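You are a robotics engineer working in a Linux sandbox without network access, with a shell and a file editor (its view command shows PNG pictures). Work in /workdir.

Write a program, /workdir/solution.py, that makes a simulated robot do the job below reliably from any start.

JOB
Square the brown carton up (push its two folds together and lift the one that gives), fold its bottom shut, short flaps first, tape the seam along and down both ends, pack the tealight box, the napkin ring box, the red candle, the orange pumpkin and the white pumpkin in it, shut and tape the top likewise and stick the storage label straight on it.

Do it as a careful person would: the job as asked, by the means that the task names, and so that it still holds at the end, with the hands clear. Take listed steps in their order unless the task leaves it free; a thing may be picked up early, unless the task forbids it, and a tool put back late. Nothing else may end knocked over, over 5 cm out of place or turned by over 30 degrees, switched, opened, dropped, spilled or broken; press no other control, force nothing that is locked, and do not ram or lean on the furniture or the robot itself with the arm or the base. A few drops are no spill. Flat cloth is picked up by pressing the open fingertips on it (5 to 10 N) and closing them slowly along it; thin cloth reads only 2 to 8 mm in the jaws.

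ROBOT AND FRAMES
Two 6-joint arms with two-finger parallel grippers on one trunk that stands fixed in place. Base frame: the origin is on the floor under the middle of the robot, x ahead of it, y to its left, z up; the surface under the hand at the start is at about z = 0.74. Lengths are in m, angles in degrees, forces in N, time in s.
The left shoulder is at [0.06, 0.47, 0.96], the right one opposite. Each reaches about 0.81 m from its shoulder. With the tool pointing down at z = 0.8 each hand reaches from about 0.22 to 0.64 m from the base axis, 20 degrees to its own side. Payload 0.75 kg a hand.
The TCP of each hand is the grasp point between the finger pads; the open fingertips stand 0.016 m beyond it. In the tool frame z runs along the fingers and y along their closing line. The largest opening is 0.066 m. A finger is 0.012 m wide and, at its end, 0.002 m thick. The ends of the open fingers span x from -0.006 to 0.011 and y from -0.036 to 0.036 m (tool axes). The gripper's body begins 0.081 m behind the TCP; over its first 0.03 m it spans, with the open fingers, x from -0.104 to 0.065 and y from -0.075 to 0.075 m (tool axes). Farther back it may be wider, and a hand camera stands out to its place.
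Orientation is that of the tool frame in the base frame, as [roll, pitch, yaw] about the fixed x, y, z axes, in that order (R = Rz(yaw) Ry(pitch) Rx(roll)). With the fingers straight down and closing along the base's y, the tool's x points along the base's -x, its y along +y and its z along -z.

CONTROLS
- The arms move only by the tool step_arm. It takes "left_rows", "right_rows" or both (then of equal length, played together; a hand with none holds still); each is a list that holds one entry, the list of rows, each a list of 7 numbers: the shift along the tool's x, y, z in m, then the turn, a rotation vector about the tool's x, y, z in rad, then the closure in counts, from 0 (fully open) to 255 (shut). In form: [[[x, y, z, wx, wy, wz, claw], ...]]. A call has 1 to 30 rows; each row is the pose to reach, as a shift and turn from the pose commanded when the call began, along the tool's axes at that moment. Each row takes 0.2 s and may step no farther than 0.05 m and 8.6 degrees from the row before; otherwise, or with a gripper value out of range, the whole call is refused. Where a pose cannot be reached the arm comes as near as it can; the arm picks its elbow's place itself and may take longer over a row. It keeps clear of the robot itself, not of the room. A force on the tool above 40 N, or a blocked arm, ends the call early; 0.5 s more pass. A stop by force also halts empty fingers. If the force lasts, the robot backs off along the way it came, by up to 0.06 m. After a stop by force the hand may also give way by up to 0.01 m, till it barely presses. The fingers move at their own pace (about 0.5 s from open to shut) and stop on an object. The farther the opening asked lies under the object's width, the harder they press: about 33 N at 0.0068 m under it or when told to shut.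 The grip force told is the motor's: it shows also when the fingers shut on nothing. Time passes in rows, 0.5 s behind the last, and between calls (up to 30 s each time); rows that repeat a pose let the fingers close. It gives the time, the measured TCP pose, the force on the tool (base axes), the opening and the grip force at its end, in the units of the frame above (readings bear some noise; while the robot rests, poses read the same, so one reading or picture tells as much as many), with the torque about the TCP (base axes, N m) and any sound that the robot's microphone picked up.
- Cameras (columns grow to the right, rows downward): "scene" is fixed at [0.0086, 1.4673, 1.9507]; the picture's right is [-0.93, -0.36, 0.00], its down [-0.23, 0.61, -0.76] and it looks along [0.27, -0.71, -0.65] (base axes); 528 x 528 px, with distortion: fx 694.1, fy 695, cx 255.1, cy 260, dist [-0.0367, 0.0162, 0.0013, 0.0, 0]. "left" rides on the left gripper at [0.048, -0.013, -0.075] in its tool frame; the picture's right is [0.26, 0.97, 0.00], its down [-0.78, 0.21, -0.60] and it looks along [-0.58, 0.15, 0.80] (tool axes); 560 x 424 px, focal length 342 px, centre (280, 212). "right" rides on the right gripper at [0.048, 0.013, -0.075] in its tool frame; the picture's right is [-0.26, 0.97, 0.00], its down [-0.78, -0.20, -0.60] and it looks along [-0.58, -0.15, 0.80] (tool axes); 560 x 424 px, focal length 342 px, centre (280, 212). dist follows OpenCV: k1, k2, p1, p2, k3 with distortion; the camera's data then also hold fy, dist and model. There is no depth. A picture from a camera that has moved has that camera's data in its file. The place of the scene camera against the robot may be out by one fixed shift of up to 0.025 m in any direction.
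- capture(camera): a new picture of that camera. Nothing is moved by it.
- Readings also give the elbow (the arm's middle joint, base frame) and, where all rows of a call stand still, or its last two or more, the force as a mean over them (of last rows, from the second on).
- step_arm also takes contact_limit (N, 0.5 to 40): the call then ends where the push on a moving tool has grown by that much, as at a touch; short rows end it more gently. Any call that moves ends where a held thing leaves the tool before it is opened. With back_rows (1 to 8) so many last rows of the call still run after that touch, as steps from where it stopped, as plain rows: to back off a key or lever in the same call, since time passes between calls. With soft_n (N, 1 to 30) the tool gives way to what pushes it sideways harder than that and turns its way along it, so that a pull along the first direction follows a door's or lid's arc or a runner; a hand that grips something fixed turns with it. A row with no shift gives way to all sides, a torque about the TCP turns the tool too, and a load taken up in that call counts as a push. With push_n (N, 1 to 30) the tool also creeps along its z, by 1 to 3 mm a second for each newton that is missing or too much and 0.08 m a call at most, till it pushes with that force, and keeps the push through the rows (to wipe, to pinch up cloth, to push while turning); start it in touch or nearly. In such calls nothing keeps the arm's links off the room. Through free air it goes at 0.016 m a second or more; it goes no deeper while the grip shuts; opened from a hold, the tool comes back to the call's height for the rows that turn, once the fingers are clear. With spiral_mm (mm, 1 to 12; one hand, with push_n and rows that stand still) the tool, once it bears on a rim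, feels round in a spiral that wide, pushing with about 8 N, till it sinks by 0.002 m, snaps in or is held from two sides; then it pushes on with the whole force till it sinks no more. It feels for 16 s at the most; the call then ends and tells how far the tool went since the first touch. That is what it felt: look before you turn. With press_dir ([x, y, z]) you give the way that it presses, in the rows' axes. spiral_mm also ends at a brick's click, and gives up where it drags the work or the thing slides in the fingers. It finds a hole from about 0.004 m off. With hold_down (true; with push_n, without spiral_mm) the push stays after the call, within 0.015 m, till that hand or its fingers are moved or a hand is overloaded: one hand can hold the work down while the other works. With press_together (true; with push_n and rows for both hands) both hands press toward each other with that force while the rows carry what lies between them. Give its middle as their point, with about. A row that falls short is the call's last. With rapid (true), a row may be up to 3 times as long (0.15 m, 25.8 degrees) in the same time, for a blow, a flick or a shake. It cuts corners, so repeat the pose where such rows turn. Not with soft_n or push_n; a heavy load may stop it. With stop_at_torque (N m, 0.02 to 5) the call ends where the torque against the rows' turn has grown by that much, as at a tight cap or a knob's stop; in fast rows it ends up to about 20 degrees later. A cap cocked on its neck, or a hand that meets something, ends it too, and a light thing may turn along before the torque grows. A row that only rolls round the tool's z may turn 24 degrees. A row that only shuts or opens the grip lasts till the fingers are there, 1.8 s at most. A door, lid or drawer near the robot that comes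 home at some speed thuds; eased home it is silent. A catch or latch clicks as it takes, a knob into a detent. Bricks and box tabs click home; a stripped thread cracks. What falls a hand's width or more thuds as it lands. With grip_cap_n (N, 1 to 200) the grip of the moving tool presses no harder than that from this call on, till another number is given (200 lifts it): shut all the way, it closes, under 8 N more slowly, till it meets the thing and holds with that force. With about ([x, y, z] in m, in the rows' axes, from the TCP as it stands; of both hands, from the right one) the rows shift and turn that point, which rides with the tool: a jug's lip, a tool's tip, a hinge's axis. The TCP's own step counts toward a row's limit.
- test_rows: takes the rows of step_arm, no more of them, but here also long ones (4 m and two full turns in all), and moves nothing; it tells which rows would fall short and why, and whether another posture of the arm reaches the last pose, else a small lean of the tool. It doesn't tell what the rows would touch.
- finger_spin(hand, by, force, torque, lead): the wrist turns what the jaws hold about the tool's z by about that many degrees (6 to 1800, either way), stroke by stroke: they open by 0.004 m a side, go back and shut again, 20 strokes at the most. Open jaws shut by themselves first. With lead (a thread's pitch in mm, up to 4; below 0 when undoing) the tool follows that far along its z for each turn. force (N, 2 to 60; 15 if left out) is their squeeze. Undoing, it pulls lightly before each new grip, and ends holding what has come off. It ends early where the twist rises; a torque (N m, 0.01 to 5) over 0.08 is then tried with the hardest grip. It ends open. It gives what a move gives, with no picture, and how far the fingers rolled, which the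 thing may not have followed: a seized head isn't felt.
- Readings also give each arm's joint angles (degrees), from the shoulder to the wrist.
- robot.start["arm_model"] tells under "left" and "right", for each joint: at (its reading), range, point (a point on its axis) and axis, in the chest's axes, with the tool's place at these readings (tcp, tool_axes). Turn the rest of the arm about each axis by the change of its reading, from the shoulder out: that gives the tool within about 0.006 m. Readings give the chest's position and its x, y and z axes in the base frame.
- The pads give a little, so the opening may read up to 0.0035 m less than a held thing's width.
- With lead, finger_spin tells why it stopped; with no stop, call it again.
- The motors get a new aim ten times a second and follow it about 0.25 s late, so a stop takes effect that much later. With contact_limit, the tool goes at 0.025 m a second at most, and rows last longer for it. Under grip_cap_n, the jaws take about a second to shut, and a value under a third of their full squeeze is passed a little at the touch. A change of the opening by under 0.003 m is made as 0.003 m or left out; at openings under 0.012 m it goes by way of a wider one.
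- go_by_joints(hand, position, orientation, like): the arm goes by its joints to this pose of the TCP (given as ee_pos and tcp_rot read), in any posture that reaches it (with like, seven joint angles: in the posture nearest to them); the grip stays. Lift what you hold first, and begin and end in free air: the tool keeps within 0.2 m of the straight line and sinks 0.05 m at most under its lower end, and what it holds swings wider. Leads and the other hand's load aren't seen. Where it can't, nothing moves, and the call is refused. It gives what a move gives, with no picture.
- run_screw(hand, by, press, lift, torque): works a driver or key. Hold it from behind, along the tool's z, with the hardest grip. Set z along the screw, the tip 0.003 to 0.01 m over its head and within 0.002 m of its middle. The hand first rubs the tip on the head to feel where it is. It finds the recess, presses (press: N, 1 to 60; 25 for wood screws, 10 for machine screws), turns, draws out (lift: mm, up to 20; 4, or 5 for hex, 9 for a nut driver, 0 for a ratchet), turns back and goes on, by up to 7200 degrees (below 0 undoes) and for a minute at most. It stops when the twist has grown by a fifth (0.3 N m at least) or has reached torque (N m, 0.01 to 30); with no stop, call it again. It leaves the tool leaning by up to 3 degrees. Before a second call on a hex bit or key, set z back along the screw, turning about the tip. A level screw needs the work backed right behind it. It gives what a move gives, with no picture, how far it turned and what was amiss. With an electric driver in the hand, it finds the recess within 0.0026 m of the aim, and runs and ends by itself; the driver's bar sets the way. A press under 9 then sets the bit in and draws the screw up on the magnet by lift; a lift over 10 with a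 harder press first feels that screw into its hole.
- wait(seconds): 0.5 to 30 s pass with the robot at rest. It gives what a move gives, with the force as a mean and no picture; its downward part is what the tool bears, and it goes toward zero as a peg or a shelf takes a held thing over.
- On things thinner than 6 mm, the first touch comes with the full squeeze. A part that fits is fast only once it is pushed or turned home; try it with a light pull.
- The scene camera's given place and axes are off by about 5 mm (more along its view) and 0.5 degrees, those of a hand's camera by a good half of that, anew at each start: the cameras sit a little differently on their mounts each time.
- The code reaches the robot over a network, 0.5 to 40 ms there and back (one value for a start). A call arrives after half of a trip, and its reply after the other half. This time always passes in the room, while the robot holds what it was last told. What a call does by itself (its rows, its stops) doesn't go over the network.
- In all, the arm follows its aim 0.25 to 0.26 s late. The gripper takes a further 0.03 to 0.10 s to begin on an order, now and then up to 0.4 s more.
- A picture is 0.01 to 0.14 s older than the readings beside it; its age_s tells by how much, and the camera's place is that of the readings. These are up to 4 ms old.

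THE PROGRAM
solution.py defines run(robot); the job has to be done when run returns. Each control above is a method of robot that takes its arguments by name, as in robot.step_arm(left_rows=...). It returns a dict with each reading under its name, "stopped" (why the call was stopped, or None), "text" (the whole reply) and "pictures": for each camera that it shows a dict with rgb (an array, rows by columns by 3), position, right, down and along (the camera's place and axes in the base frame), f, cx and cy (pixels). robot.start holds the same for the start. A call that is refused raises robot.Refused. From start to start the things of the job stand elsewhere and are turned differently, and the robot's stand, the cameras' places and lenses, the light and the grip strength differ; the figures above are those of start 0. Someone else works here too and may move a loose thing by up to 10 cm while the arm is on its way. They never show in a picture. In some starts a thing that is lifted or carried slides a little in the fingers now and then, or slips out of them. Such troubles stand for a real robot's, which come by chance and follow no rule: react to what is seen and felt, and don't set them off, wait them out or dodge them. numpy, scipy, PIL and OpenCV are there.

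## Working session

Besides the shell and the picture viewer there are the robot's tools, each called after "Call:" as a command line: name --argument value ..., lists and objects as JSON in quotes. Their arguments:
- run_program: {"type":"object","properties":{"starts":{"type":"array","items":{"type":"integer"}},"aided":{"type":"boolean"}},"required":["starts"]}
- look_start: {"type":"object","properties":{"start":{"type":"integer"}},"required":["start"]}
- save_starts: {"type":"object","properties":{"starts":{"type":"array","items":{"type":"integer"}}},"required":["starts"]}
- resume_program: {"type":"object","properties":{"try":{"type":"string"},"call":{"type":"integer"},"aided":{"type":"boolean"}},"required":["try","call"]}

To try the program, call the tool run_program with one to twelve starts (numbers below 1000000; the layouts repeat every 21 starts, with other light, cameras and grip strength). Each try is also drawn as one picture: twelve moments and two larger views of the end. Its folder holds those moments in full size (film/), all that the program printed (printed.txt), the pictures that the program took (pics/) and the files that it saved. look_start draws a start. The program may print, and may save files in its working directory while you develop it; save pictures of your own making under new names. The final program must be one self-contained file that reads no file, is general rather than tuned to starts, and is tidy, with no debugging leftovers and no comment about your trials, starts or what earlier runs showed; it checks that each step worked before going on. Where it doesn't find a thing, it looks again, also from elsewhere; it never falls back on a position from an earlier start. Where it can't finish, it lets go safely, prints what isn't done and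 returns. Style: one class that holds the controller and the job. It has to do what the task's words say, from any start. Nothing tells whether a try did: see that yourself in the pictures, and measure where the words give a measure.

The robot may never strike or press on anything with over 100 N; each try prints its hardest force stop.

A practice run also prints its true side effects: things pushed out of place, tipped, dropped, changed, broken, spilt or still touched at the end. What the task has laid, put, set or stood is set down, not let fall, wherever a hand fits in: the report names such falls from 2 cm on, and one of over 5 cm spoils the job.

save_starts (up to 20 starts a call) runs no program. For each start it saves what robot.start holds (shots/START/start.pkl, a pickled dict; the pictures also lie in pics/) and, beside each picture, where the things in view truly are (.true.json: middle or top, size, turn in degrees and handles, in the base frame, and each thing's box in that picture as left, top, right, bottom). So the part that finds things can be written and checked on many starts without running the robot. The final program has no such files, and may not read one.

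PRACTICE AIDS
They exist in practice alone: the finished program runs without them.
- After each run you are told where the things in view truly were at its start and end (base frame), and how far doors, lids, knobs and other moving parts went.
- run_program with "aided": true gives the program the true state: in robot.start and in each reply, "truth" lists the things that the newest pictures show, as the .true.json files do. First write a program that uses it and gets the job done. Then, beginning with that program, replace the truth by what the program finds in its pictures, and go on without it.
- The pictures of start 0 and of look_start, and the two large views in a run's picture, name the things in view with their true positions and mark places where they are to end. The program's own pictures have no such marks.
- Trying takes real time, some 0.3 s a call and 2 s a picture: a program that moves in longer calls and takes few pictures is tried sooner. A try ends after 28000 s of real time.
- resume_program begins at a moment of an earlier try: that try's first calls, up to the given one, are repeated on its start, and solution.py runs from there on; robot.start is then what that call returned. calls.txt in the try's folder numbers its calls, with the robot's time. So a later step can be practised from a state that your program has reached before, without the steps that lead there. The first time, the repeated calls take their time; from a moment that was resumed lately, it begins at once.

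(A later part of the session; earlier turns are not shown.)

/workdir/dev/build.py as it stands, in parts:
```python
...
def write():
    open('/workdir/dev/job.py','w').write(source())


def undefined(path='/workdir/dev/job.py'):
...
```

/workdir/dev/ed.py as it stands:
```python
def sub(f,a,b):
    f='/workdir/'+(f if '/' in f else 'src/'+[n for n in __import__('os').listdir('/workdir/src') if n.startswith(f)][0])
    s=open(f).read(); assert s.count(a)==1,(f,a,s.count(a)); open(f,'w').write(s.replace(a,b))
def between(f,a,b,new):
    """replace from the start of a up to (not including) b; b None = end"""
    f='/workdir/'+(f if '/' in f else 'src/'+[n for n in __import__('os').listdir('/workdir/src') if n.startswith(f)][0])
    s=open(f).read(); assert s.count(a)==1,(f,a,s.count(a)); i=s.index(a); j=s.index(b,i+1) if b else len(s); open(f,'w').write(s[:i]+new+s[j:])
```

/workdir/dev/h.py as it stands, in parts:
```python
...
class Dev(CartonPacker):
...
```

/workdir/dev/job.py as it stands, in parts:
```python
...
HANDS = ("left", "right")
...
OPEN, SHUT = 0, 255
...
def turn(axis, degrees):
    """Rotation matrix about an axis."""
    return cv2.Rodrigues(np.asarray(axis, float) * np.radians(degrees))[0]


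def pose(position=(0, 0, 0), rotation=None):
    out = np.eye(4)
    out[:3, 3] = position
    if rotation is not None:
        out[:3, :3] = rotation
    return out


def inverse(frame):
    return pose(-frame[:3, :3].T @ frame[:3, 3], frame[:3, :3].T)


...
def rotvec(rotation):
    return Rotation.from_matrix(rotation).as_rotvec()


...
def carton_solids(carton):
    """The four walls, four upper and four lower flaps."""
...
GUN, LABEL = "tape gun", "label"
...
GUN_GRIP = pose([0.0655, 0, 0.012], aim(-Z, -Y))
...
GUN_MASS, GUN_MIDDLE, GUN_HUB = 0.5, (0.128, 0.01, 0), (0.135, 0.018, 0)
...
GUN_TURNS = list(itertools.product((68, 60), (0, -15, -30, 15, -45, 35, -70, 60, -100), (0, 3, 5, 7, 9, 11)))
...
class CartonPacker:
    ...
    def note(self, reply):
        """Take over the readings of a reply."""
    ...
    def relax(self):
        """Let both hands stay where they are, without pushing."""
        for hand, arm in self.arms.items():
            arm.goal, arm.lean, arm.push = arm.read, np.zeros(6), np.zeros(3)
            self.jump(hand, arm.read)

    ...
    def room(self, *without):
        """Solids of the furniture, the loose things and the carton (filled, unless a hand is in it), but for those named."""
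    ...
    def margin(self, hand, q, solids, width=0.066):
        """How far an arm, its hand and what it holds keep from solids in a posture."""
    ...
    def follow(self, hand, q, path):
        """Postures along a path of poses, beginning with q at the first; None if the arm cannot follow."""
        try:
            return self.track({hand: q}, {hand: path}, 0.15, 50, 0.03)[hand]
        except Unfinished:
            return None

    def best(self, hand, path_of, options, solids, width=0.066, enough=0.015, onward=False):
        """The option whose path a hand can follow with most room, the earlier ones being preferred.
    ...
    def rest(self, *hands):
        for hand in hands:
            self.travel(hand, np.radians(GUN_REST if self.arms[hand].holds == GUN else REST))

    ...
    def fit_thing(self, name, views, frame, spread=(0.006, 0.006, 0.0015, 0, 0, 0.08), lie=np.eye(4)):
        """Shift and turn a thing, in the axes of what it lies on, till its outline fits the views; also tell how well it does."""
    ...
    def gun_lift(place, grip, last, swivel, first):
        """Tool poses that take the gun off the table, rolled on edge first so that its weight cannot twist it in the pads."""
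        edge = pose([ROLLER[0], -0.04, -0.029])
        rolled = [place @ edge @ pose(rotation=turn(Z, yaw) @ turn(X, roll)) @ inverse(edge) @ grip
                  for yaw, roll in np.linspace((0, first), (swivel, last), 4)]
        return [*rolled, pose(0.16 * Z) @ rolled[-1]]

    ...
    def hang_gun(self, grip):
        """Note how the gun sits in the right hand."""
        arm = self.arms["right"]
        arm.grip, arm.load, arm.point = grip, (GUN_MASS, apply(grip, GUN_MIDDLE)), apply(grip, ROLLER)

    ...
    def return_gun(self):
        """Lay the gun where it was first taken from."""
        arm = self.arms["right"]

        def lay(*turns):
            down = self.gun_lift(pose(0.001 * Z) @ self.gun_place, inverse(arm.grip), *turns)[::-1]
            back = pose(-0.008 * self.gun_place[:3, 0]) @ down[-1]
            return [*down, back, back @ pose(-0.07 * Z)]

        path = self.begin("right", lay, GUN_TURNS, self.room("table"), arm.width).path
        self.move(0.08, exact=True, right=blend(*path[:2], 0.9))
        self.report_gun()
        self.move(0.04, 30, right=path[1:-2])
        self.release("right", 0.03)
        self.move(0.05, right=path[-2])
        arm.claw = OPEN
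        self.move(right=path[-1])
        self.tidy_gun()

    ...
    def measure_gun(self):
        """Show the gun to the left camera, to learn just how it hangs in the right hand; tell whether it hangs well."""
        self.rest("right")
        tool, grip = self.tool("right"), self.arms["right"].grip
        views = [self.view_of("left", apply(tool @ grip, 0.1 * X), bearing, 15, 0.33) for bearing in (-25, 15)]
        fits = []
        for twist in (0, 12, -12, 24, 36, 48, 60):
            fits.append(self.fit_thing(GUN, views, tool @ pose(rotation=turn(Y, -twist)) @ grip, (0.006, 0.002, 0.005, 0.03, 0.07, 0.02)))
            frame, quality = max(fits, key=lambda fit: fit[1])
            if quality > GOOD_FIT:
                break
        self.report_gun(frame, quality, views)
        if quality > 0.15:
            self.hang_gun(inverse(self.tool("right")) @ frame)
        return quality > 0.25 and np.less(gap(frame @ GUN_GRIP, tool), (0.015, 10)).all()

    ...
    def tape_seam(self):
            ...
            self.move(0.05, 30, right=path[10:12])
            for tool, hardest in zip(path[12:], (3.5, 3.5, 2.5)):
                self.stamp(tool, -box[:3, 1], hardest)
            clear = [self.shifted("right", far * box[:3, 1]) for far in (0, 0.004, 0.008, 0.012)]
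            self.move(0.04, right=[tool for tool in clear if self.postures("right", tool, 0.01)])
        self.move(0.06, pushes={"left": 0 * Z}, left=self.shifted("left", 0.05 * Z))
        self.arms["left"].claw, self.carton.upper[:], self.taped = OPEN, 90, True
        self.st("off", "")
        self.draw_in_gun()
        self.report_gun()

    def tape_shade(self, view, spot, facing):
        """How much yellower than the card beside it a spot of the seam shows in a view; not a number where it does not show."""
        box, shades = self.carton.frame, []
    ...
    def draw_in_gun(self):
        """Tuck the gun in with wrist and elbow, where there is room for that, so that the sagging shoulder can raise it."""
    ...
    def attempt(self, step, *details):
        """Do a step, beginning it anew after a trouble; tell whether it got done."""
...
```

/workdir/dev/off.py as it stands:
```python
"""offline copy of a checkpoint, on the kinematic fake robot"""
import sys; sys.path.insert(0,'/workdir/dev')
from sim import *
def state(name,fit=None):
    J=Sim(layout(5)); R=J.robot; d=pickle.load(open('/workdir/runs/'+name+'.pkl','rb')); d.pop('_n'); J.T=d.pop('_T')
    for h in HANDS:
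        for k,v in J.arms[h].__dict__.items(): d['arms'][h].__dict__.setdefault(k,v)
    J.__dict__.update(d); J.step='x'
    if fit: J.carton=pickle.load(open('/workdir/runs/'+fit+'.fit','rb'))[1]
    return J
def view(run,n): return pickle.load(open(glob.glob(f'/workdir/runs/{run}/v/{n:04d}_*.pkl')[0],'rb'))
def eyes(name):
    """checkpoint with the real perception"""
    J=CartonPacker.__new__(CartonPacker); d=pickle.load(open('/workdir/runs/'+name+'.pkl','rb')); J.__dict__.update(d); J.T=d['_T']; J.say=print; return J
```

View /tmp/v122a.jpg

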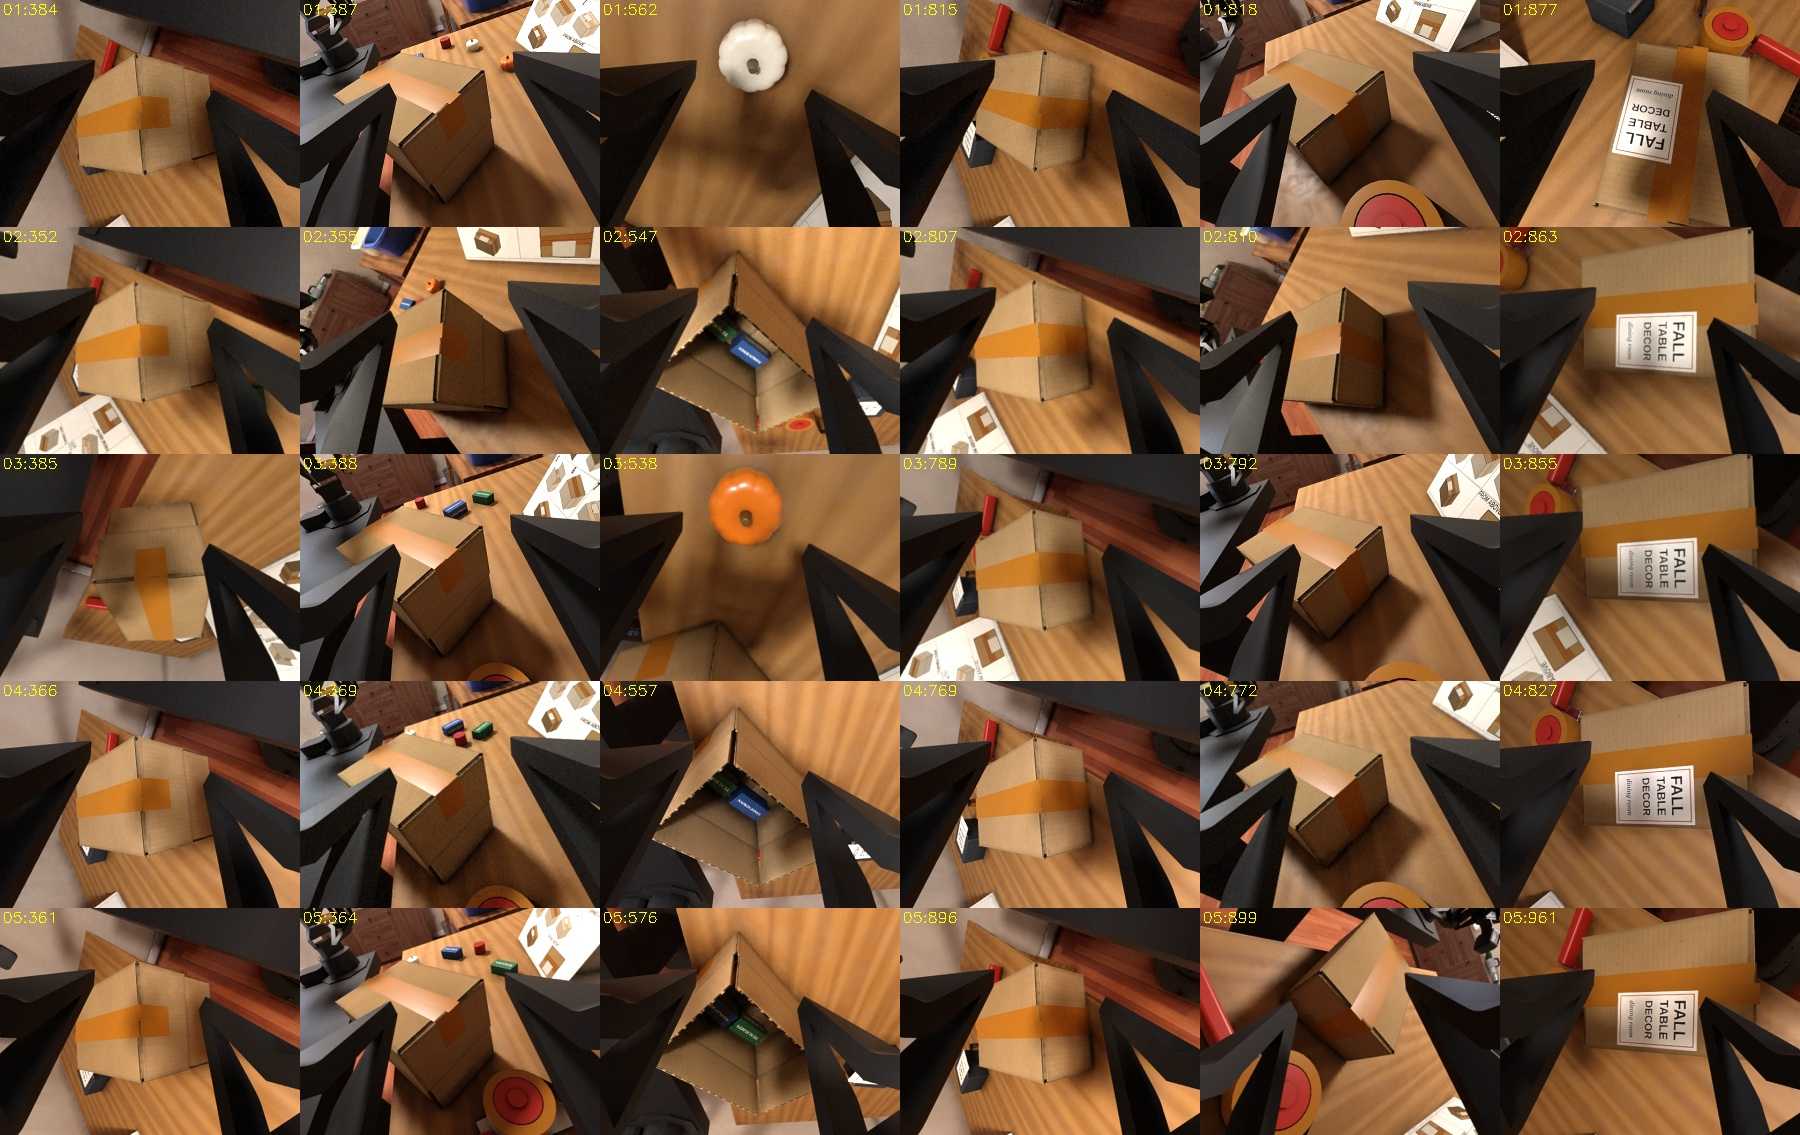

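View /tmp/v122b.jpg

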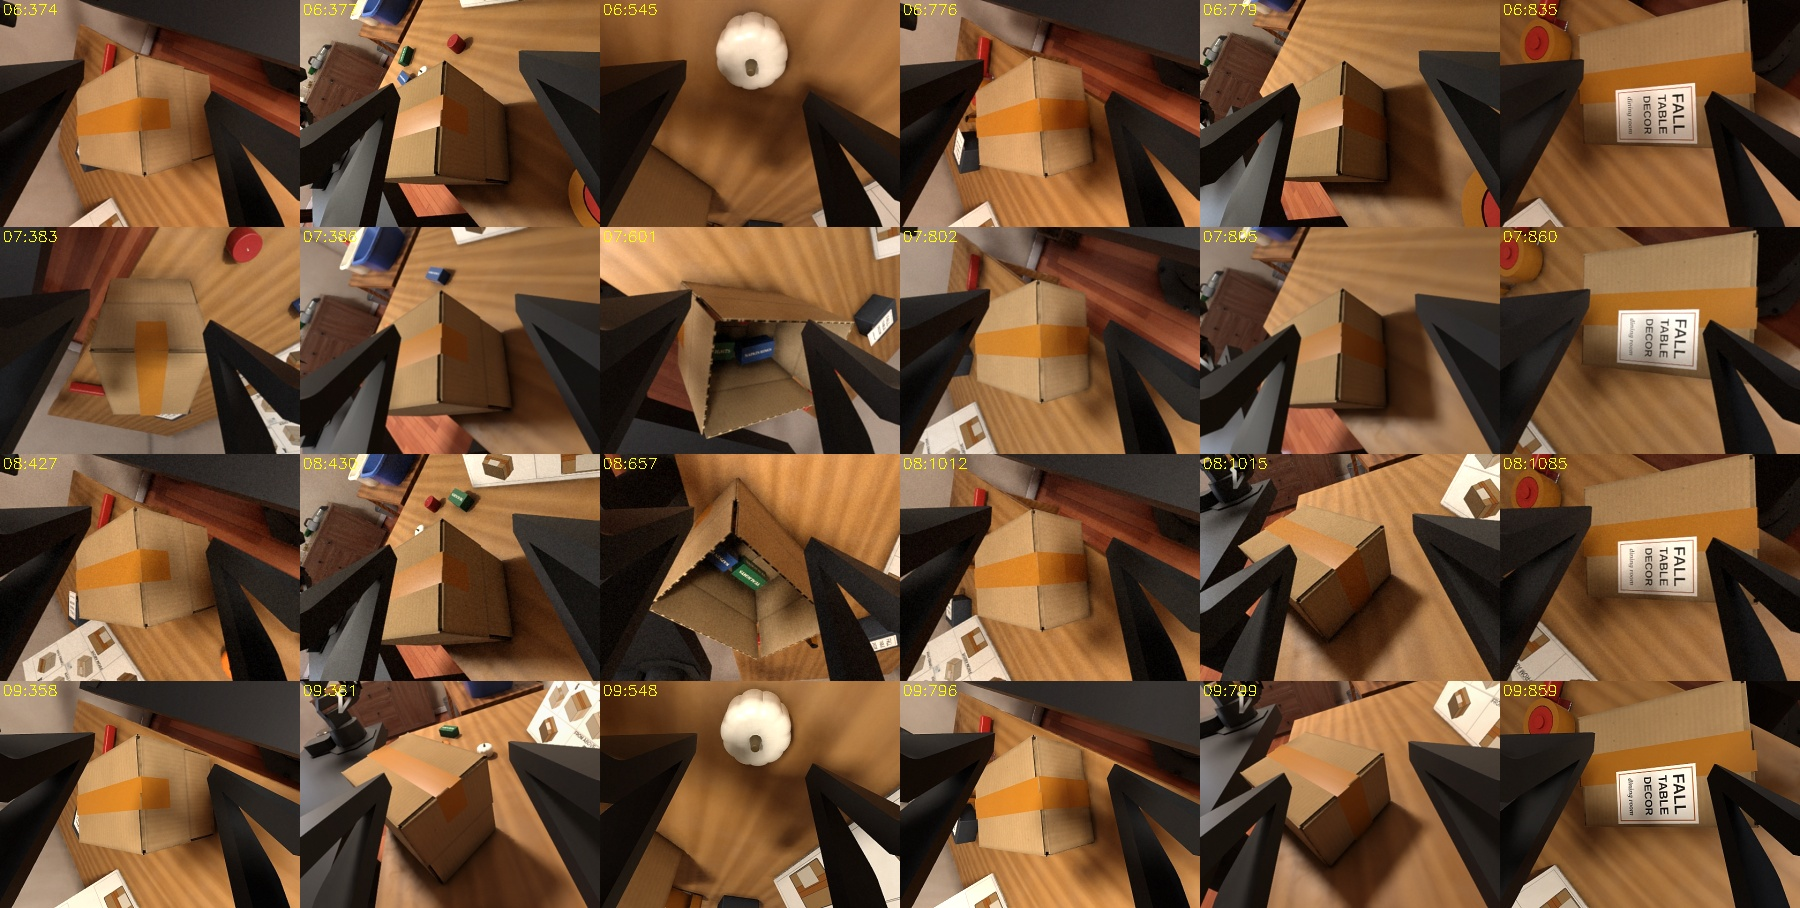

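View /tmp/v122c.jpg

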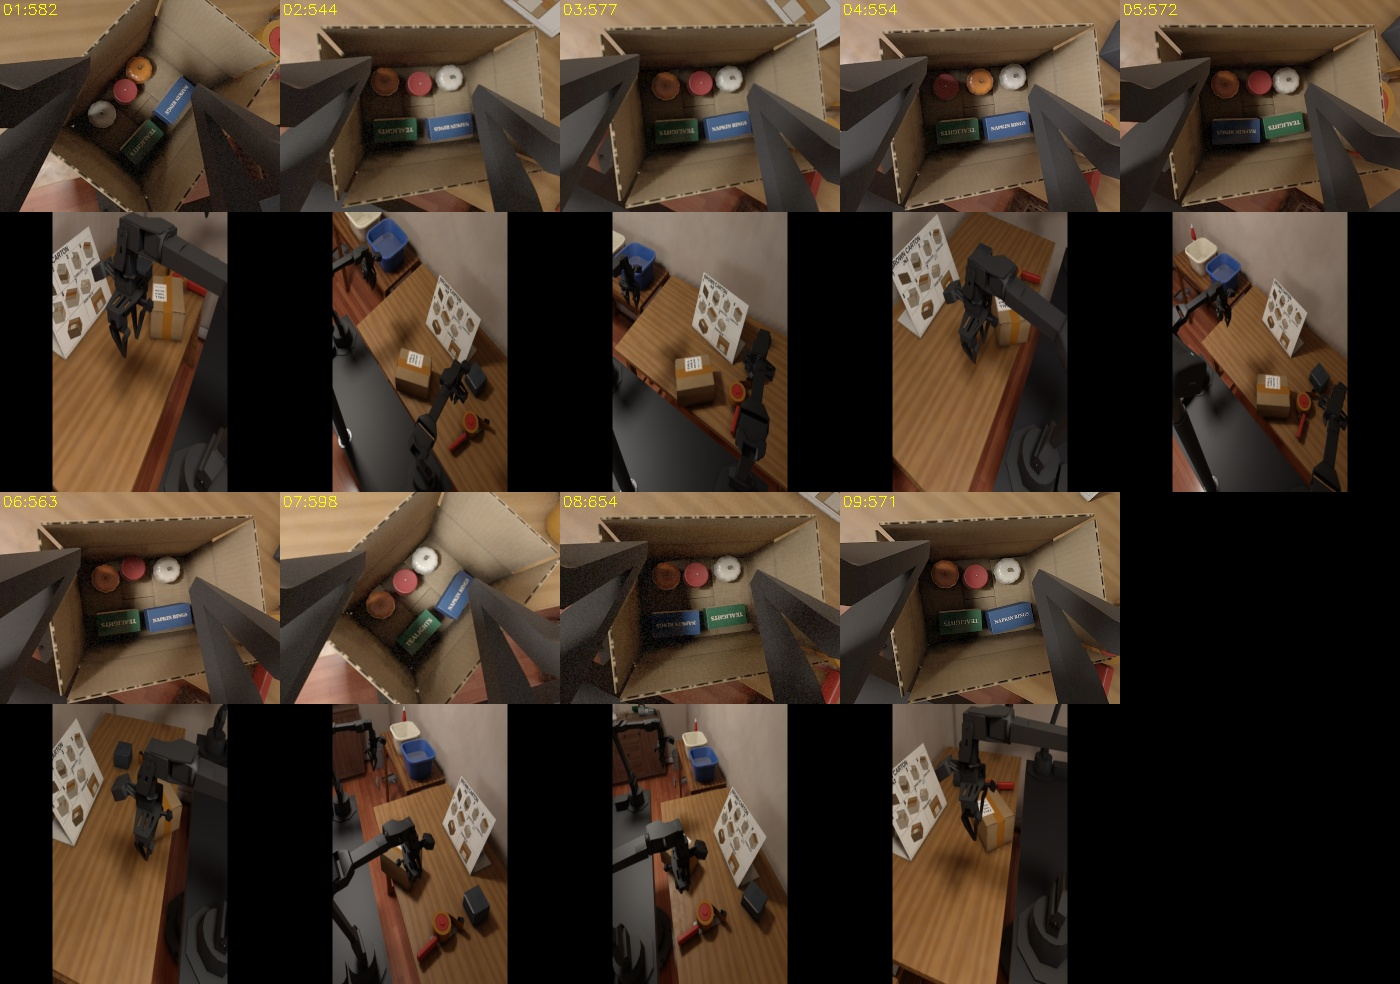

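```bash
cd /workdir; grep -n "def check_carton" -A22 src/*.py | cut -d- -f3- | cut -c1-200; grep -n "def see_carton" -A40 src/*.py | cut -d- -f3- | cut -c1-200; cat src/70_label.py; grep -n "^TRIES\|^GOOD_FIT\|FAIR" src/*.py | head
```

```text
src/40_carton.py:36:    def check_carton(self, *hands):
        """Make sure, from where the hands have got to, that the carton has not been moved meanwhile."""
        self.settle(*hands)
        views = [self.look(hand) for hand in hands]
        carton, quality = self.fit_carton(views, self.carton, 0.006, 1.5, 0, 2)
        self.say("check", hands, "q%.2f" % quality, (carton.frame - self.carton.frame)[:3, 3].round(3) * 1e3)
        if self.troubles < 2 and (quality < 0.15 or gap(carton.frame, self.carton.frame)[0] > 0.012):
            raise Unfinished("the carton is not where it was")

    def lies(self):
        """Whether the carton lies on its side."""
        return self.carton.frame[2, 2] < 0.5

    def floor(self):
        """Frame on the table under the lower wall of the lying carton."""
        return self.carton.frame @ inverse(lying_carton(np.eye(4), self.carton.skew + 90).frame)

    @staticmethod
    def at_fold(floor, hand, point, lean=0):
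        """Pose of a hand at a fold.

        The left bears on it with both fingertips; the right with one, while the other lies on top and sets its height.
        """
src/40_carton.py:4:    def see_carton(self, hands=HANDS, **doubts):
        """Look at the carton from several sides and bring its state up to date, also trying what a trouble may have made of it."""
        def best_of(states, bonus=0.0, **others):
            fits = [self.fit_carton(views, state, **{**doubts, **others}) for state in states]
            return max(fits, key=lambda fit: fit[1] + bonus * (fit is fits[0]))

        def moved(state, dx, dy, yaw):
            return altered(state, frame=pose(state.frame[:3, 3] + [dx, dy, 0], turn(Z, yaw) @ state.frame[:3, :3]))

        def seen_from(*bearings):
            return [self.view_of(hand, self.carton.frame[:3, 3] + 0.02 * Z, bearing, 50, 0.37) for hand, bearing in zip(hands, bearings)]

        states, shifts = [self.carton, *self.guesses], np.linspace(-0.09, 0.09, 5)
        views = seen_from(-35, 25)
        carton, quality = best_of(states[:1])
        if quality < GOOD_FIT or self.guesses:
            views += seen_from(40, -25)
            carton, quality = best_of(states, 0.02)
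        for yaw in (0, 18, -18):
            if quality < (FAIR_FIT if yaw else GOOD_FIT):
                carton, quality = best_of([carton, *[moved(*change, yaw) for change in itertools.product(states, shifts, shifts)]],
                                          0.04, shift=0.018, yaw=8)
        for flap in np.eye(4) if self.troubles and np.max(doubts.get("flaps", 5)) > 4 else ():
            carton = best_of([carton, *[altered(carton, upper=np.where(flap, angle, carton.upper)) for angle in range(0, 100, 15)]],
                             shift=0.002, yaw=0.5, flaps=1 + 5 * flap)[0]
        carton, quality = best_of([carton], shift=0.003, yaw=1)
        self.report_carton(carton, quality, views)
        if quality < (FAIR_FIT if carton.upper.min() < FLAP_SHUT else FAIR_SHUT_FIT):
            raise Unfinished("the carton is not as it should be")
        self.carton, self.guesses = carton, []
        return views

    def check_carton(self, *hands):
        """Make sure, from where the hands have got to, that the carton has not been moved meanwhile."""
        self.settle(*hands)
        views = [self.look(hand) for hand in hands]
        carton, quality = self.fit_carton(views, self.carton, 0.006, 1.5, 0, 2)
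        self.say("check", hands, "q%.2f" % quality, (carton.frame - self.carton.frame)[:3, 3].round(3) * 1e3)
        if self.troubles < 2 and (quality < 0.15 or gap(carton.frame, self.carton.frame)[0] > 0.012):
            raise Unfinished("the carton is not where it was")


    # ---------------------------------------------------------------- the label

    @staticmethod
    def label_grip(yaw):
        """The label's frame in the hand that has pinched its end."""
        return inverse(at_tip([-0.043, 0, 0], turn(Y, -DROOP) @ turn(Z, yaw) @ aim(X, Z)))

    def fetch_label(self):
        """Pinch the label's free end and peel it off its feeder."""
        arm = self.arms["right"]

        def peel(yaw, pitch):
            rotation = turn(Y, pitch) @ turn(Z, yaw) @ aim(X, Z)
            return [self.things[LABEL] @ at_tip([x, 0, z], rotation)
                    for x, z in ((-0.1, 0.03), (-0.07, 0), (-0.044, -0.003), (-0.045, 0.004), (-0.055, 0.015), (-0.1, 0.13))]

        arm.claw, arm.point = OPEN, TIP * Z
        yaws = [yaw for yaw in (0, -12, 12, -22, 22, -30, 30) if self.can(*self.ways_to_lay(self.label_grip(yaw + 5)))]
        options = list(itertools.product(yaws, (35, 40, 45, 50, 56)))
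        plan = self.come_to("right", LABEL, lambda: self.begin("right", peel, options, self.room(LABEL), 0.022))
        self.feeder = self.things[LABEL]
        self.claw(right=closure(0.022))
        for tool in plan.path[1:3]:
            self.move(0.04, exact=True, right=tool)
        self.claw(4, 200, right=SHUT)
        self.say("nip", arm.width)
        self.move(0.02, right=plan.path[3])
        self.grasp("right", LABEL, 200)
        arm.grip = self.label_grip(plan.option[0])
        self.move(0.04, right=plan.path[4:])

    def see_label(self, expected, slope, spread):
        """The label's frame, if the left camera finds its outline and its white face near an expected one."""
        views = []
        for bearing in (0, 25):
            views.append(self.view_of("left", expected[:3, 3], bearing, slope, 0.25))
            frame, quality = self.fit_thing(LABEL, views, expected, spread)
            white = self.top_view(views, frame, (0.055, 0.036), 0.002, lambda view: self.tint(view, "white"))[0].mean()
            self.report_label(f"white {white:.2f}", quality, frame, views)
            if quality + white > 1:
                return frame
        return None

    def label_place(self, aside):
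        """Frame of the label on the top, along the seam and so far beside it."""
        return self.carton.frame @ pose([-aside, 0, TOP], turn(Z, 90))

    def over_label(self, aside, lean, x, z):
        return self.label_place(aside) @ at_tip([x, 0, z], turn(Y, lean) @ aim(-Z, -Y))

    def ways_to_dab(self, aside):
        """The choices for pressing all along the label's place."""
        def sweep(lean):
            return [self.over_label(aside, lean, x, 0.035) for x in (0.09, -0.047)]

        return "left", sweep, [(35,), (43,), (51,)], ()

    def ready_to_dab(self, aside):
        """Bring the left hand beside the label's place; gives a function that presses so far along from the label's middle."""
        def dab(x):
            self.move(0.06, pushes={"left": 0 * Z}, left=[self.shifted("left", 0.01 * Z), self.over_label(aside, lean, x, 0.014)])
            self.move(0.03, pushes={"left": -8 * Z}, left=[self.over_label(aside, lean, x, 0.004)] * 3)

        self.arms["left"].claw, self.arms["left"].point = closure(0.045), TIP * Z
        lean, = self.begin(*self.ways_to_dab(aside)).option
        self.check_carton("left")
        return dab

    def ways_to_lay(self, grip):
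        """The choices for laying the label, held with a grip, on one half of the top."""
        def lay(aside):
            return [self.label_place(aside) @ at_tip([x, 0, z], turn(Y, pitch + DROOP), -0.043 * X) @ inverse(grip) for x, z, pitch in (
                (-0.028, 0.11, 20), (-0.028, 0.07, 20), (-0.031, 0.05, 25), (-0.036, 0.025, 38), (-0.038, 0.012, 47),
                (-0.08, 0.012, 47), (-0.095, 0.06, 56))]

        return "right", lay, [(aside,) for aside in (-0.044, 0.044) if self.can(*self.ways_to_dab(aside))], self.room("carton")

    def lay_label(self):
        """Lay the label on the top and hold it down while the fingers leave it."""
        if self.label_aside is not None:
            return
        arm = self.arms["right"]
        self.see_carton(("left", "left"), skew=0, flaps=0)
        if not arm.holds:
            self.arrange("folding", "labelling")
            self.fetch_label()
        self.begin(*self.ways_to_lay(arm.grip))
        frame = self.see_label(self.tool("right") @ arm.grip, 55, (0.003, 0.006, 0, 0, 0, 0.12))
        if frame is None:
            arm.holds, self.things[LABEL] = None, self.feeder
            raise Unfinished("the label is not in the hand")
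        arm.grip = inverse(self.tool("right")) @ frame
        plan = self.plan(*self.ways_to_lay(arm.grip), onward=True)
        path, dab = plan.path, self.ready_to_dab(*plan.option)
        self.move(0.05, exact=True, right=path[:2])
        self.move(0.03, 20, right=path[2:5])
        self.report_label("laid")
        dab(0.017)
        self.release("right", 0.017)
        self.things[LABEL], self.label_aside = self.label_place(*plan.option), plan.option[0]
        self.move(0.03, right=path[5:])
        self.report_label("left")
        self.move(0.06, pushes={"left": 0 * Z}, left=self.shifted("left", 0.03 * Z))

    def smooth_label(self):
        """Press the label on all over, and see that it lies straight."""
        self.rest("right")
        if self.troubles:
            self.see_carton(("left", "left"), skew=0, flaps=0)
        dab, wanted = self.ready_to_dab(self.label_aside), self.label_place(self.label_aside)
        for x in (0.047, 0.03, 0, -0.03, -0.047):
            dab(x)
        self.move(0.06, pushes={"left": 0 * Z}, left=self.shifted("left", 0.03 * Z))
        frame = self.see_label(wanted, 70, (0.008, 0.008, 0.001, 0, 0, 0.1))
        if frame is None or gap(frame, wanted)[1] > 8:
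            raise Unfinished("the label is not straight on the top")
src/00_head.py:63:GOOD_FIT, FAIR_FIT, FAIR_SHUT_FIT = 0.46, 0.41, 0.385
src/00_head.py:74:TRIES = 8
src/40_carton.py:23:            if quality < (FAIR_FIT if yaw else GOOD_FIT):
src/40_carton.py:31:        if quality < (FAIR_FIT if carton.upper.min() < FLAP_SHUT else FAIR_SHUT_FIT):
src/60_pack.py:128:        if quality < FAIR_FIT or gap(carton.frame, self.carton.frame)[0] > 0.004:
```

```bash
cd /workdir/runs/123_start121/v; ls | tail -40 | tr '\n' ' '; python3 -c "
import cv2,numpy as np
cv2.imwrite('/tmp/fa.jpg',np.hstack([cv2.imread(f) for f in ('0805_fit.jpg','0850_fit.jpg','0863_fit.jpg')]))"
```

```text
0789_right.jpg 0789_right.pkl 0802_fit.jpg 0802_left.jpg 0802_left.pkl 0805_left.jpg 0805_left.pkl 0806_scene_trouble.jpg 0817_fit.jpg 0817_left.jpg 0817_left.pkl 0820.fit 0820_fit.jpg 0820_left.jpg 0820_left.pkl 0825_fit.jpg 0825_left.jpg 0825_left.pkl 0827_left.jpg 0827_left.pkl 0828_scene_trouble.jpg 0839_fit.jpg 0839_left.jpg 0839_left.pkl 0842.fit 0842_fit.jpg 0842_left.jpg 0842_left.pkl 0847_fit.jpg 0847_left.jpg 0847_left.pkl 0850_left.jpg 0850_left.pkl 0853_scene.jpg 0858_scene.jpg 0863_left.jpg 0863_left.pkl 0878_fit.jpg 0878_left.jpg 0878_left.pkl [ WARN:0@0.008] global loadsave.cpp:275 findDecoder imread_('0805_fit.jpg'): can't open/read file: check file path/integrity
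[ WARN:0@0.008] global loadsave.cpp:275 findDecoder imread_('0850_fit.jpg'): can't open/read file: check file path/integrity
[ WARN:0@0.008] global loadsave.cpp:275 findDecoder imread_('0863_fit.jpg'): can't open/read file: check file path/integrity
Traceback (most recent call last):
  File "<string>", line 3, in <module>
    cv2.imwrite('/tmp/fa.jpg',np.hstack([cv2.imread(f) for f in ('0805_fit.jpg','0850_fit.jpg','0863_fit.jpg')]))
    ~~~~~~~~~~~^^^^^^^^^^^^^^^^^^^^^^^^^^^^^^^^^^^^^^^^^^^^^^^^^^^^^^^^^^^^^^^^^^^^^^^^^^^^^^^^^^^^^^^^^^^^^^^^^^
cv2.error: OpenCV(4.12.0) :-1: error: (-5:Bad argument) in function 'imwrite'
> Overload resolution failed:
>  - img data type = object is not supported
>  - Expected Ptr<cv::UMat> for argument 'img'
```

View /tmp/fa.jpg

```text
The path /tmp/fa.jpg does not exist. Please provide a valid path.
```

```bash
cd /workdir/dev; cat > _e.py <<'EOF'
from ed import *
sub('50','''        for twist in (0, 12, -12, 24, 36, 48, 60):
            fits.append(self.fit_thing(GUN, views, tool @ pose(rotation=turn(Y, -twist)) @ grip, (0.006, 0.002, 0.005, 0.03, 0.07, 0.02)))
''','''        for twist, droop in sorted(itertools.product((0, 12, -12, 24, 36, 48, 60), (0, 8, -8, 16, -16, 24)), key=np.linalg.norm):
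            shifted = tool @ pose(rotation=turn(Z, droop) @ turn(Y, -twist)) @ grip
            fits.append(self.fit_thing(GUN, views, shifted, (0.006, 0.002, 0.005, 0.03, 0.07, 0.05 if droop else 0.02)))
''')
sub('50','''        """Lay the gun where it was first taken from."""
        arm = self.arms["right"]
''','''        """Lay the gun where it was first taken from."""
        arm = self.arms["right"]
''')
sub('90','''        self.draw_in_gun()
        self.rest("right")
''','''        self.draw_in_gun()
        self.rest("right")
        if self.arms["right"].holds == GUN and self.taped:
            self.measure_gun()
''')
EOF
python3 _e.py; python3 -c "import build; build.write(); print(build.undefined())"; grep -n "def grasp" -A32 job.py | cut -d- -f2-; cat > ../solution.py <<'EOF'
import sys; sys.path.insert(0,'/workdir/dev')
from h import *
def run(robot):
    J=Dev(robot,'123_start121/seal'); J.note(robot.start); a=J.arms['right']
    J.things.pop(GUN,None); a.holds=GUN; a.claw=SHUT; J.arms['left'].claw=OPEN; J.hang_gun(inverse(GUN_GRIP)); J.taped=True; J.gun_out=True
    J.relax(); J.attempt(J.seal); J.rest(*HANDS)
EOF
```

```text
([], [])
1294:    def grasp(self, hand, name, force):
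        """Shut a hand on a thing."""
        arm, widths = self.arms[hand], HELD_WIDTH.get(name, ITEM_WIDTH)
        self.claw(6, force, **{hand: SHUT})
        self.say("grasp", name, arm.width, self.reply[f"{hand}_finger_force"])
        if not widths[0] < arm.width < widths[1]:
            self.claw(**{hand: OPEN})
            raise Unfinished(f"the fingers miss the {name}")
        arm.holds, arm.grip = name, inverse(self.tool(hand)) @ self.things.pop(name)

    def release(self, hand, width=0.066):
        """Open a hand, and note where what it held now lies."""
        arm = self.arms[hand]
        self.things[arm.holds] = self.resting(arm.holds, self.tool(hand) @ arm.grip)
        arm.holds, arm.load, arm.point = None, None, TIP * Z
        self.claw(3, 200, **{hand: closure(width)})

    def set_down(self, hand):
        """Lay what a hand holds on a free part of the table."""
        arm = self.arms[hand]

        def lower(x, y, yaw):
            place = pose([x, -SIDE[hand] * y, TABLE + 0.023], turn(Z, yaw) @ turn(Y, 55 * (arm.holds == LABEL)))
            return [pose(height * Z) @ place @ inverse(arm.grip) for height in (0.1, 0.03 * (arm.holds == LABEL))]

        spots = itertools.product((0.45, 0.37, 0.53), (0.35, 0.45, 0.25, 0.15), range(0, 360, 45))
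        path = self.begin(hand, lower, list(spots), self.room("table")).path
        self.move(0.06, **{hand: path[1]})
        self.release(hand)
        self.move(**{hand: path[0]})

    # ---------------------------------------------------------------- the carton
```

```bash
cd /workdir; grep -h "gun fit" runs/10[178]_start*/log.txt runs/11[49]_start*/log.txt runs/123*/log.txt | sed 's/.*gun fit //' | sort | awk '{print $1}' | uniq -c | tr '\n' ';'; echo; grep -H "gun fit q0.[0-3]" runs/10[178]_start*/log.txt runs/11[49]_start*/log.txt | cut -c1-150; grep -n "def fit_thing" -A22 dev/job.py | cut -d- -f2-
```

```text
      1 q0.40;      1 q0.43;      3 q0.44;      4 q0.45;      6 q0.46;     18 q0.47;     12 q0.48;     15 q0.49;     16 q0.50;     15 q0.51;     15 q0.52;      8 q0.53;      9 q0.54;      5 q0.55;      3 q0.56;      4 q0.57;      3 q0.58;      1 q0.59;
1160:    def fit_thing(self, name, views, frame, spread=(0.006, 0.006, 0.0015, 0, 0, 0.08), lie=np.eye(4)):
        """Shift and turn a thing, in the axes of what it lies on, till its outline fits the views; also tell how well it does."""
        parts = shown_parts(name, frame)

        def placed(values):
            return frame @ inverse(lie) @ small_motion(values[:3], values[3:] * (name not in ROUND)) @ lie

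        def vertices(values):
            return apply(placed(values), np.vstack([points for _, points in parts]))

        def outlines(view, values):
            first, points = 0, vertices(values)
            for colours, part in parts:
                pixels = project(view, points[first:first + len(part)])[0].astype(np.float32)
                ring = first + cv2.convexHull(pixels, returnPoints=False)[:, 0]
                first += len(part)
                yield *along_lines(points, np.column_stack([ring, np.roll(ring, -1)]), 0.004), colours

        values, quality = self.fit_edges(views, vertices, outlines, spread)
        return placed(values), quality

    def fit_carton(self, views, carton, shift=0.012, yaw=4, skew=3, flaps=5):
        """Adjust a state of the carton to the views, by about these amounts; also tell how well it fits."""
```

Call:
resume_program --try "122_start121" --call 334 --aided true

```text
start 121: the program ran to its end; ended at 989 s after 196 calls; force stops 0; side effects: tape gun is still touched; picture: runs/126_start121/film.png
truly, at the start (base frame, m): brown carton middle [0.334, 0.22, 0.742], turned -90.0 degrees; tealight box middle [0.561, -0.016, 0.758], turned -138.0 degrees; brown carton inside top [0.285, 0.22, 0.828], turned -90.0 degrees; napkin ring box middle [0.564, 0.511, 0.76], turned 162.0 degrees; red candle middle [0.63, 0.305, 0.761], turned 127.0 degrees; orange pumpkin middle [0.373, 0.469, 0.762], turned -108.0 degrees; white pumpkin middle [0.544, 0.411, 0.762], turned 179.0 degrees; storage label middle [0.665, -0.176, 0.815], turned -82.0 degrees; brown carton back wall middle [0.335, 0.05, 0.752], turned to 178.0 degrees (shut 90.0, open 0.0); brown carton back bottom flap middle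 [0.236, 0.05, 0.752], turned to 0.0 degrees (shut 90.0, open 0.0); brown carton back top flap middle [0.434, 0.051, 0.752], turned to 0.0 degrees (shut 90.0, open 0.0); red tape gun middle [0.407, -0.166, 0.769], turned 2.0 degrees; brown carton left wall middle [0.334, 0.255, 0.749], turned to 2.0 degrees (shut 90.0, open 0.0); brown carton front bottom flap middle [0.236, 0.219, 0.742], turned to 0.0 degrees (shut 90.0, open 0.0); brown carton left top flap middle [0.429, 0.255, 0.749], turned to 0.0 degrees (shut 90.0, open 0.0); brown carton left bottom flap middle [0.239, 0.255, 0.749], turned to 0.0 degrees (shut 90.0, open 0.0)
truly, at the end (base frame, m): brown carton middle [0.271, -0.031, 0.881], turned -50.0 degrees; tealight box middle [0.549, 0.207, 0.758], turned 150.0 degrees; brown carton inside top [0.338, 0.024, 0.931], turned -50.0 degrees; napkin ring box middle [0.564, 0.511, 0.76], turned 162.0 degrees; red candle middle [0.63, 0.305, 0.761], turned 127.0 degrees; orange pumpkin middle [0.373, 0.469, 0.762], turned -108.0 degrees; white pumpkin middle [0.544, 0.411, 0.762], turned 179.0 degrees; storage label middle [0.665, -0.176, 0.815], turned -82.0 degrees; red tape gun middle [0.504, -0.223, 1.204], turned 76.0 degrees; brown carton left wall middle [0.262, 0.116, 0.881], turned to 87.7 degrees (shut 90.0, open 0.0); brown carton left bottom flap middle [0.289, 0.081, 0.933], turned to 90.0 degrees (shut 90.0, open 0.0); brown carton right wall middle [0.417, -0.072, 0.881], turned to 87.7 degrees (shut 90.0, open 0.0); brown carton back bottom flap middle [0.375, 0.047, 0.937], turned to 90.3 degrees (shut 90.0, open 0.0); brown carton back wall middle [0.409, 0.074, 0.881], turned to 92.3 degrees (shut 90.0, open 0.0); brown carton front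 bottom flap middle [0.304, -0.004, 0.937], turned to 90.2 degrees (shut 90.0, open 0.0); brown carton left top flap middle [0.262, 0.116, 0.787], turned to -0.0 degrees (shut 90.0, open 0.0)
truly, parts that move: brown carton back wall turns from 90 (shut) to 0 (open) degrees: 178 at the start, 92.3 to 178 on the way, 92.3 at the end; brown carton back bottom flap turns from 90 (shut) to 0 (open) degrees: 0 at the start, 0 to 90.3 on the way, 90.3 at the end; brown carton back top flap turns from 90 (shut) to 0 (open) degrees: 0 at the start, 0 to 1.2 on the way, 1.2 at the end; brown carton left wall turns from 90 (shut) to 0 (open) degrees: 2 at the start, 2 to 87.7 on the way, 87.7 at the end; brown carton front bottom flap turns from 90 (shut) to 0 (open) degrees: 0 at the start, 0 to 90.2 on the way, 90.2 at the end; brown carton left top flap turns from 90 (shut) to 0 (open) degrees: 0 at the start, 0 to 0 on the way, -0 at the end; brown carton left bottom flap turns from 90 (shut) to 0 (open) degrees: 0 at the start, 0 to 90 on the way, 90 at the end; brown carton right wall turns from 90 (shut) to 0 (open) degrees: 87.7 at the start, 87.7 to 87.7 on the way, 87.7 at the end
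resumed 364 637.6 568.2
```

```bash
cd /workdir; cp solution.py dev/x_hang.py; cp dev/final_122.py solution.py; cut -c1-200 runs/126_start121/log.txt | head -70
```

```text
[366 570s] STEP seal
[366 570s] plan right lay [68, 0, 11] 6
[371] !! step_arm stopped in row 1 (right hand): the arm was blocked (hand on something outside); the commanded pose is now the measured one []
[373 580s] TROUBLE 1 seal a move fell short: stopped in row 1 (right hand): the arm was blocked (hand on something outside); the commanded pose is now the m @ seal:2591 return_gun:1868 move:636 settle
[375 581s] MARK trouble1
[388 610s] gun fit q0.46 [-9. 20. 12.] [  2.    8.  -15.4]
[388 610s]  [  29 -220  203] true [  30 -224  203] sw [1 0] w22.0 F7 q2 -2.0 
[400 632s] carton q0.45 err [-1. -5.  1.] y-0.5 skew -2.4 [87. 90. 87. 90.]
[400 632s]  lw=87.7 C(271 -31 881 y-50 t90)
[400 632s] TROUBLE 2 seal the right hand has no room for its lay @ seal:2591 return_gun:1867 begin:871 plan:102 plan:865
[402 649s] MARK trouble2
[414 667s] gun fit q0.41 [-3. -1.  2.] [-0.4  0.8  0.4]
[414 667s]  [  30 -222  206] true [  32 -221  205] sw [ 0 -1] w22.0 F6 q2 -1.9 
[426 690s] carton q0.46 err [-1. -5.  0.] y-0.3 skew -2.4 [87. 90. 87. 90.]
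[426 690s]  lw=87.7 C(271 -31 881 y-50 t90)
[426 690s] TROUBLE 3 seal the right hand has no room for its lay @ seal:2591 return_gun:1867 begin:871 plan:102 plan:865
[428 695s] MARK trouble3
[440 713s] gun fit q0.43 [ 0. -1. -1.] [ 0.1 -0.1 -0.7]
[440 713s]  [  31 -219  208] true [  30 -221  205] sw [ 0 -1] w22.0 F8 q2 -1.9 
[452 736s] carton q0.45 err [-1. -5.  0.] y-0.5 skew -2.1 [87. 90. 87. 90.]
[452 736s]  lw=87.7 C(271 -31 881 y-50 t90)
[452 736s] TROUBLE 4 seal the right hand has no room for its lay @ seal:2591 return_gun:1867 begin:871 plan:102 plan:865
[454 754s] MARK trouble4
[466 772s] gun fit q0.43 [-1.  1.  0.] [ 0.2  0.1 -0.2]
[466 772s]  [  31 -220  208] true [  31 -223  204] sw [0 0] w22.0 F7 q2 -1.9 
[478 795s] carton q0.46 err [-1. -4.  1.] y-0.4 skew -2.5 [87. 90. 87. 90.]
[478 795s]  lw=87.7 C(271 -31 881 y-50 t90)
[478 795s] TROUBLE 5 seal the right hand has no room for its lay @ seal:2591 return_gun:1867 begin:871 plan:102 plan:865
[480 813s] MARK trouble5
[492 831s] gun fit q0.44 [-4.  8. -5.] [ 1.3 -2.2 -2.7]
[492 831s]  [  28 -218  214] true [  31 -223  204] sw [2 2] w22.0 F7 q2 -1.9 
[504 854s] carton q0.45 err [-1. -4.  1.] y-0.2 skew -2.4 [87. 90. 87. 90.]
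[504 854s]  lw=87.7 C(271 -31 881 y-50 t90)
[504 854s] TROUBLE 6 seal the right hand has no room for its lay @ seal:2591 return_gun:1867 begin:871 plan:102 plan:865
[506 870s] MARK trouble6
[518 889s] gun fit q0.44 [ 1. -2.  1.] [-1.5  0.4  0.9]
[518 889s]  [  25 -219  211] true [  29 -222  203] sw [2 1] w22.0 F7 q2 -1.9 
[530 911s] carton q0.45 err [-0. -4.  0.] y-0.4 skew -2.4 [87. 90. 87. 90.]
[530 911s]  lw=87.7 C(271 -31 881 y-50 t90)
[530 911s] TROUBLE 7 seal the right hand has no room for its lay @ seal:2591 return_gun:1867 begin:871 plan:102 plan:865
[532 928s] MARK trouble7
[544 946s] gun fit q0.43 [ 1. -2.  1.] [-0.2  0.5  0.4]
[544 946s]  [  27 -218  212] true [  31 -222  205] sw [1 1] w22.0 F6 q2 -1.8 
[556 969s] carton q0.45 err [-0. -5. -0.] y-0.4 skew -2.2 [87. 90. 87. 90.]
[556 969s]  lw=87.7 C(271 -31 881 y-50 t90)
[556 969s] TROUBLE 8 seal the right hand has no room for its lay @ seal:2591 return_gun:1867 begin:871 plan:102 plan:865
[558 986s] MARK trouble8
```

```bash
cd /workdir/dev; ls ../runs/126_start121/v | head -8; cat > _m.py <<'EOF'
from off import *
import time
J=eyes('126_start121/trouble1'); V=[view('126_start121',n) for n in (385,388)]
tool,grip=V[0].tools['right'],J.arms['right'].grip
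t=time.time()
for droop in (0,8,-8,16,-16,24,-24):
    o=[]
    for twist in (0,12,-12,24):
        f,q=J.fit_thing(GUN,V,tool@pose(rotation=turn(Z,droop)@turn(Y,-twist))@grip,(0.006,0.002,0.005,0.03,0.07,0.02))
        o.append('%.2f %s'%(q,np.degrees(rotvec((inverse(tool@grip)@f)[:3,:3])).round().astype(int)))
    print(droop,*o,sep='  ')
print(time.time()-t)
J=state('126_start121/trouble2'); arm=J.arms['right']
for aside,yaw in itertools.product((0,0.015,0.05),(0,10,-10,20,-20)):
    place=pose(-aside*Y)@J.gun_place@pose(GUN_MIDDLE)@pose(rotation=turn(Z,yaw))@inverse(pose(GUN_MIDDLE))
    def lay(*turns):
        down=J.gun_lift(pose(0.001*Z)@place,inverse(arm.grip),*turns)[::-1]
        back=pose(-0.008*place[:3,0])@down[-1]
        return [*down,back,back@pose(-0.07*Z)]
    t=time.time(); b=J.best('right',lay,GUN_TURNS,J.room('table'),arm.width)
    ch=J.follow('right',b.posture,b.path)
    print(aside,yaw,b.option,round(b.room*1e3),[round(1e3*min(J.margin('right',q,s,arm.width) for q in ch)) for s in ([],J.fixtures,carton_solids(J.carton))],round(time.time()-t,1))
EOF
python3 _m.py
```

```text
0374_scene_trouble.jpg
0385_fit.jpg
0385_left.jpg
0385_left.pkl
0388_fit.jpg
0388_left.jpg
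0388_left.pkl
0391_fit.jpg
0  0.36 [ 3  7 -1]  0.42 [ 0  8 -4]  0.16 [-1  0 -2]  0.24 [ 1 11 -1]
8  0.45 [ 2  8 -9]  0.45 [ 1  8 -9]  0.18 [ 0  2 -8]  0.44 [  2   8 -10]
-8  0.31 [3 7 8]  0.30 [0 8 6]  0.14 [ 2 -1  8]  0.23 [ 1 11  7]
16  0.45 [  2   8 -16]  0.47 [  2   8 -16]  0.06 [ -3 -13 -16]  0.19 [  4  17 -16]
-16  0.24 [ 1  6 16]  0.24 [ 0  7 16]  0.15 [ 4 -2 15]  0.17 [ 0 12 16]
24  0.32 [  2   8 -23]  0.36 [  2   8 -23]  0.10 [ -3 -11 -24]  0.19 [  4  17 -22]
-24  0.23 [ 1  6 24]  0.23 [ 1  6 24]  0.09 [ 1 -2 24]  0.16 [-1 12 24]
6.746760129928589
0 0 (68, -45, 0) -47 [50, 50, -2] 3.4
0 10 (68, 0, 11) 15 [50, 50, 15] 0.2
0 -10 (68, -30, 5) -22 [50, 50, -2] 3.7
0 20 (68, 0, 9) 20 [50, 46, 20] 0.1
0 -20 (68, -15, 11) -12 [50, 50, -2] 5.5
0.015 0 (68, -70, 11) -47 [50, 50, -2] 3.3
0.015 10 (68, 0, 11) 30 [50, 50, 30] 0.2
0.015 -10 (68, -30, 0) -12 [50, 50, -2] 4.4
0.015 20 (68, 0, 9) 28 [50, 48, 32] 0.1
0.015 -20 (68, -15, 11) -1 [50, 50, -1] 5.5
0.05 0 (68, 0, 11) 50 [50, 50, 50] 0.2
0.05 10 (68, 0, 9) 49 [50, 50, 50] 0.1
0.05 -10 (60, -30, 0) 0 [50, 50, 0] 4.1
0.05 20 (68, 0, 5) 42 [50, 50, 50] 0.1
0.05 -20 (68, -15, 5) 16 [50, 50, 16] 5.2
```

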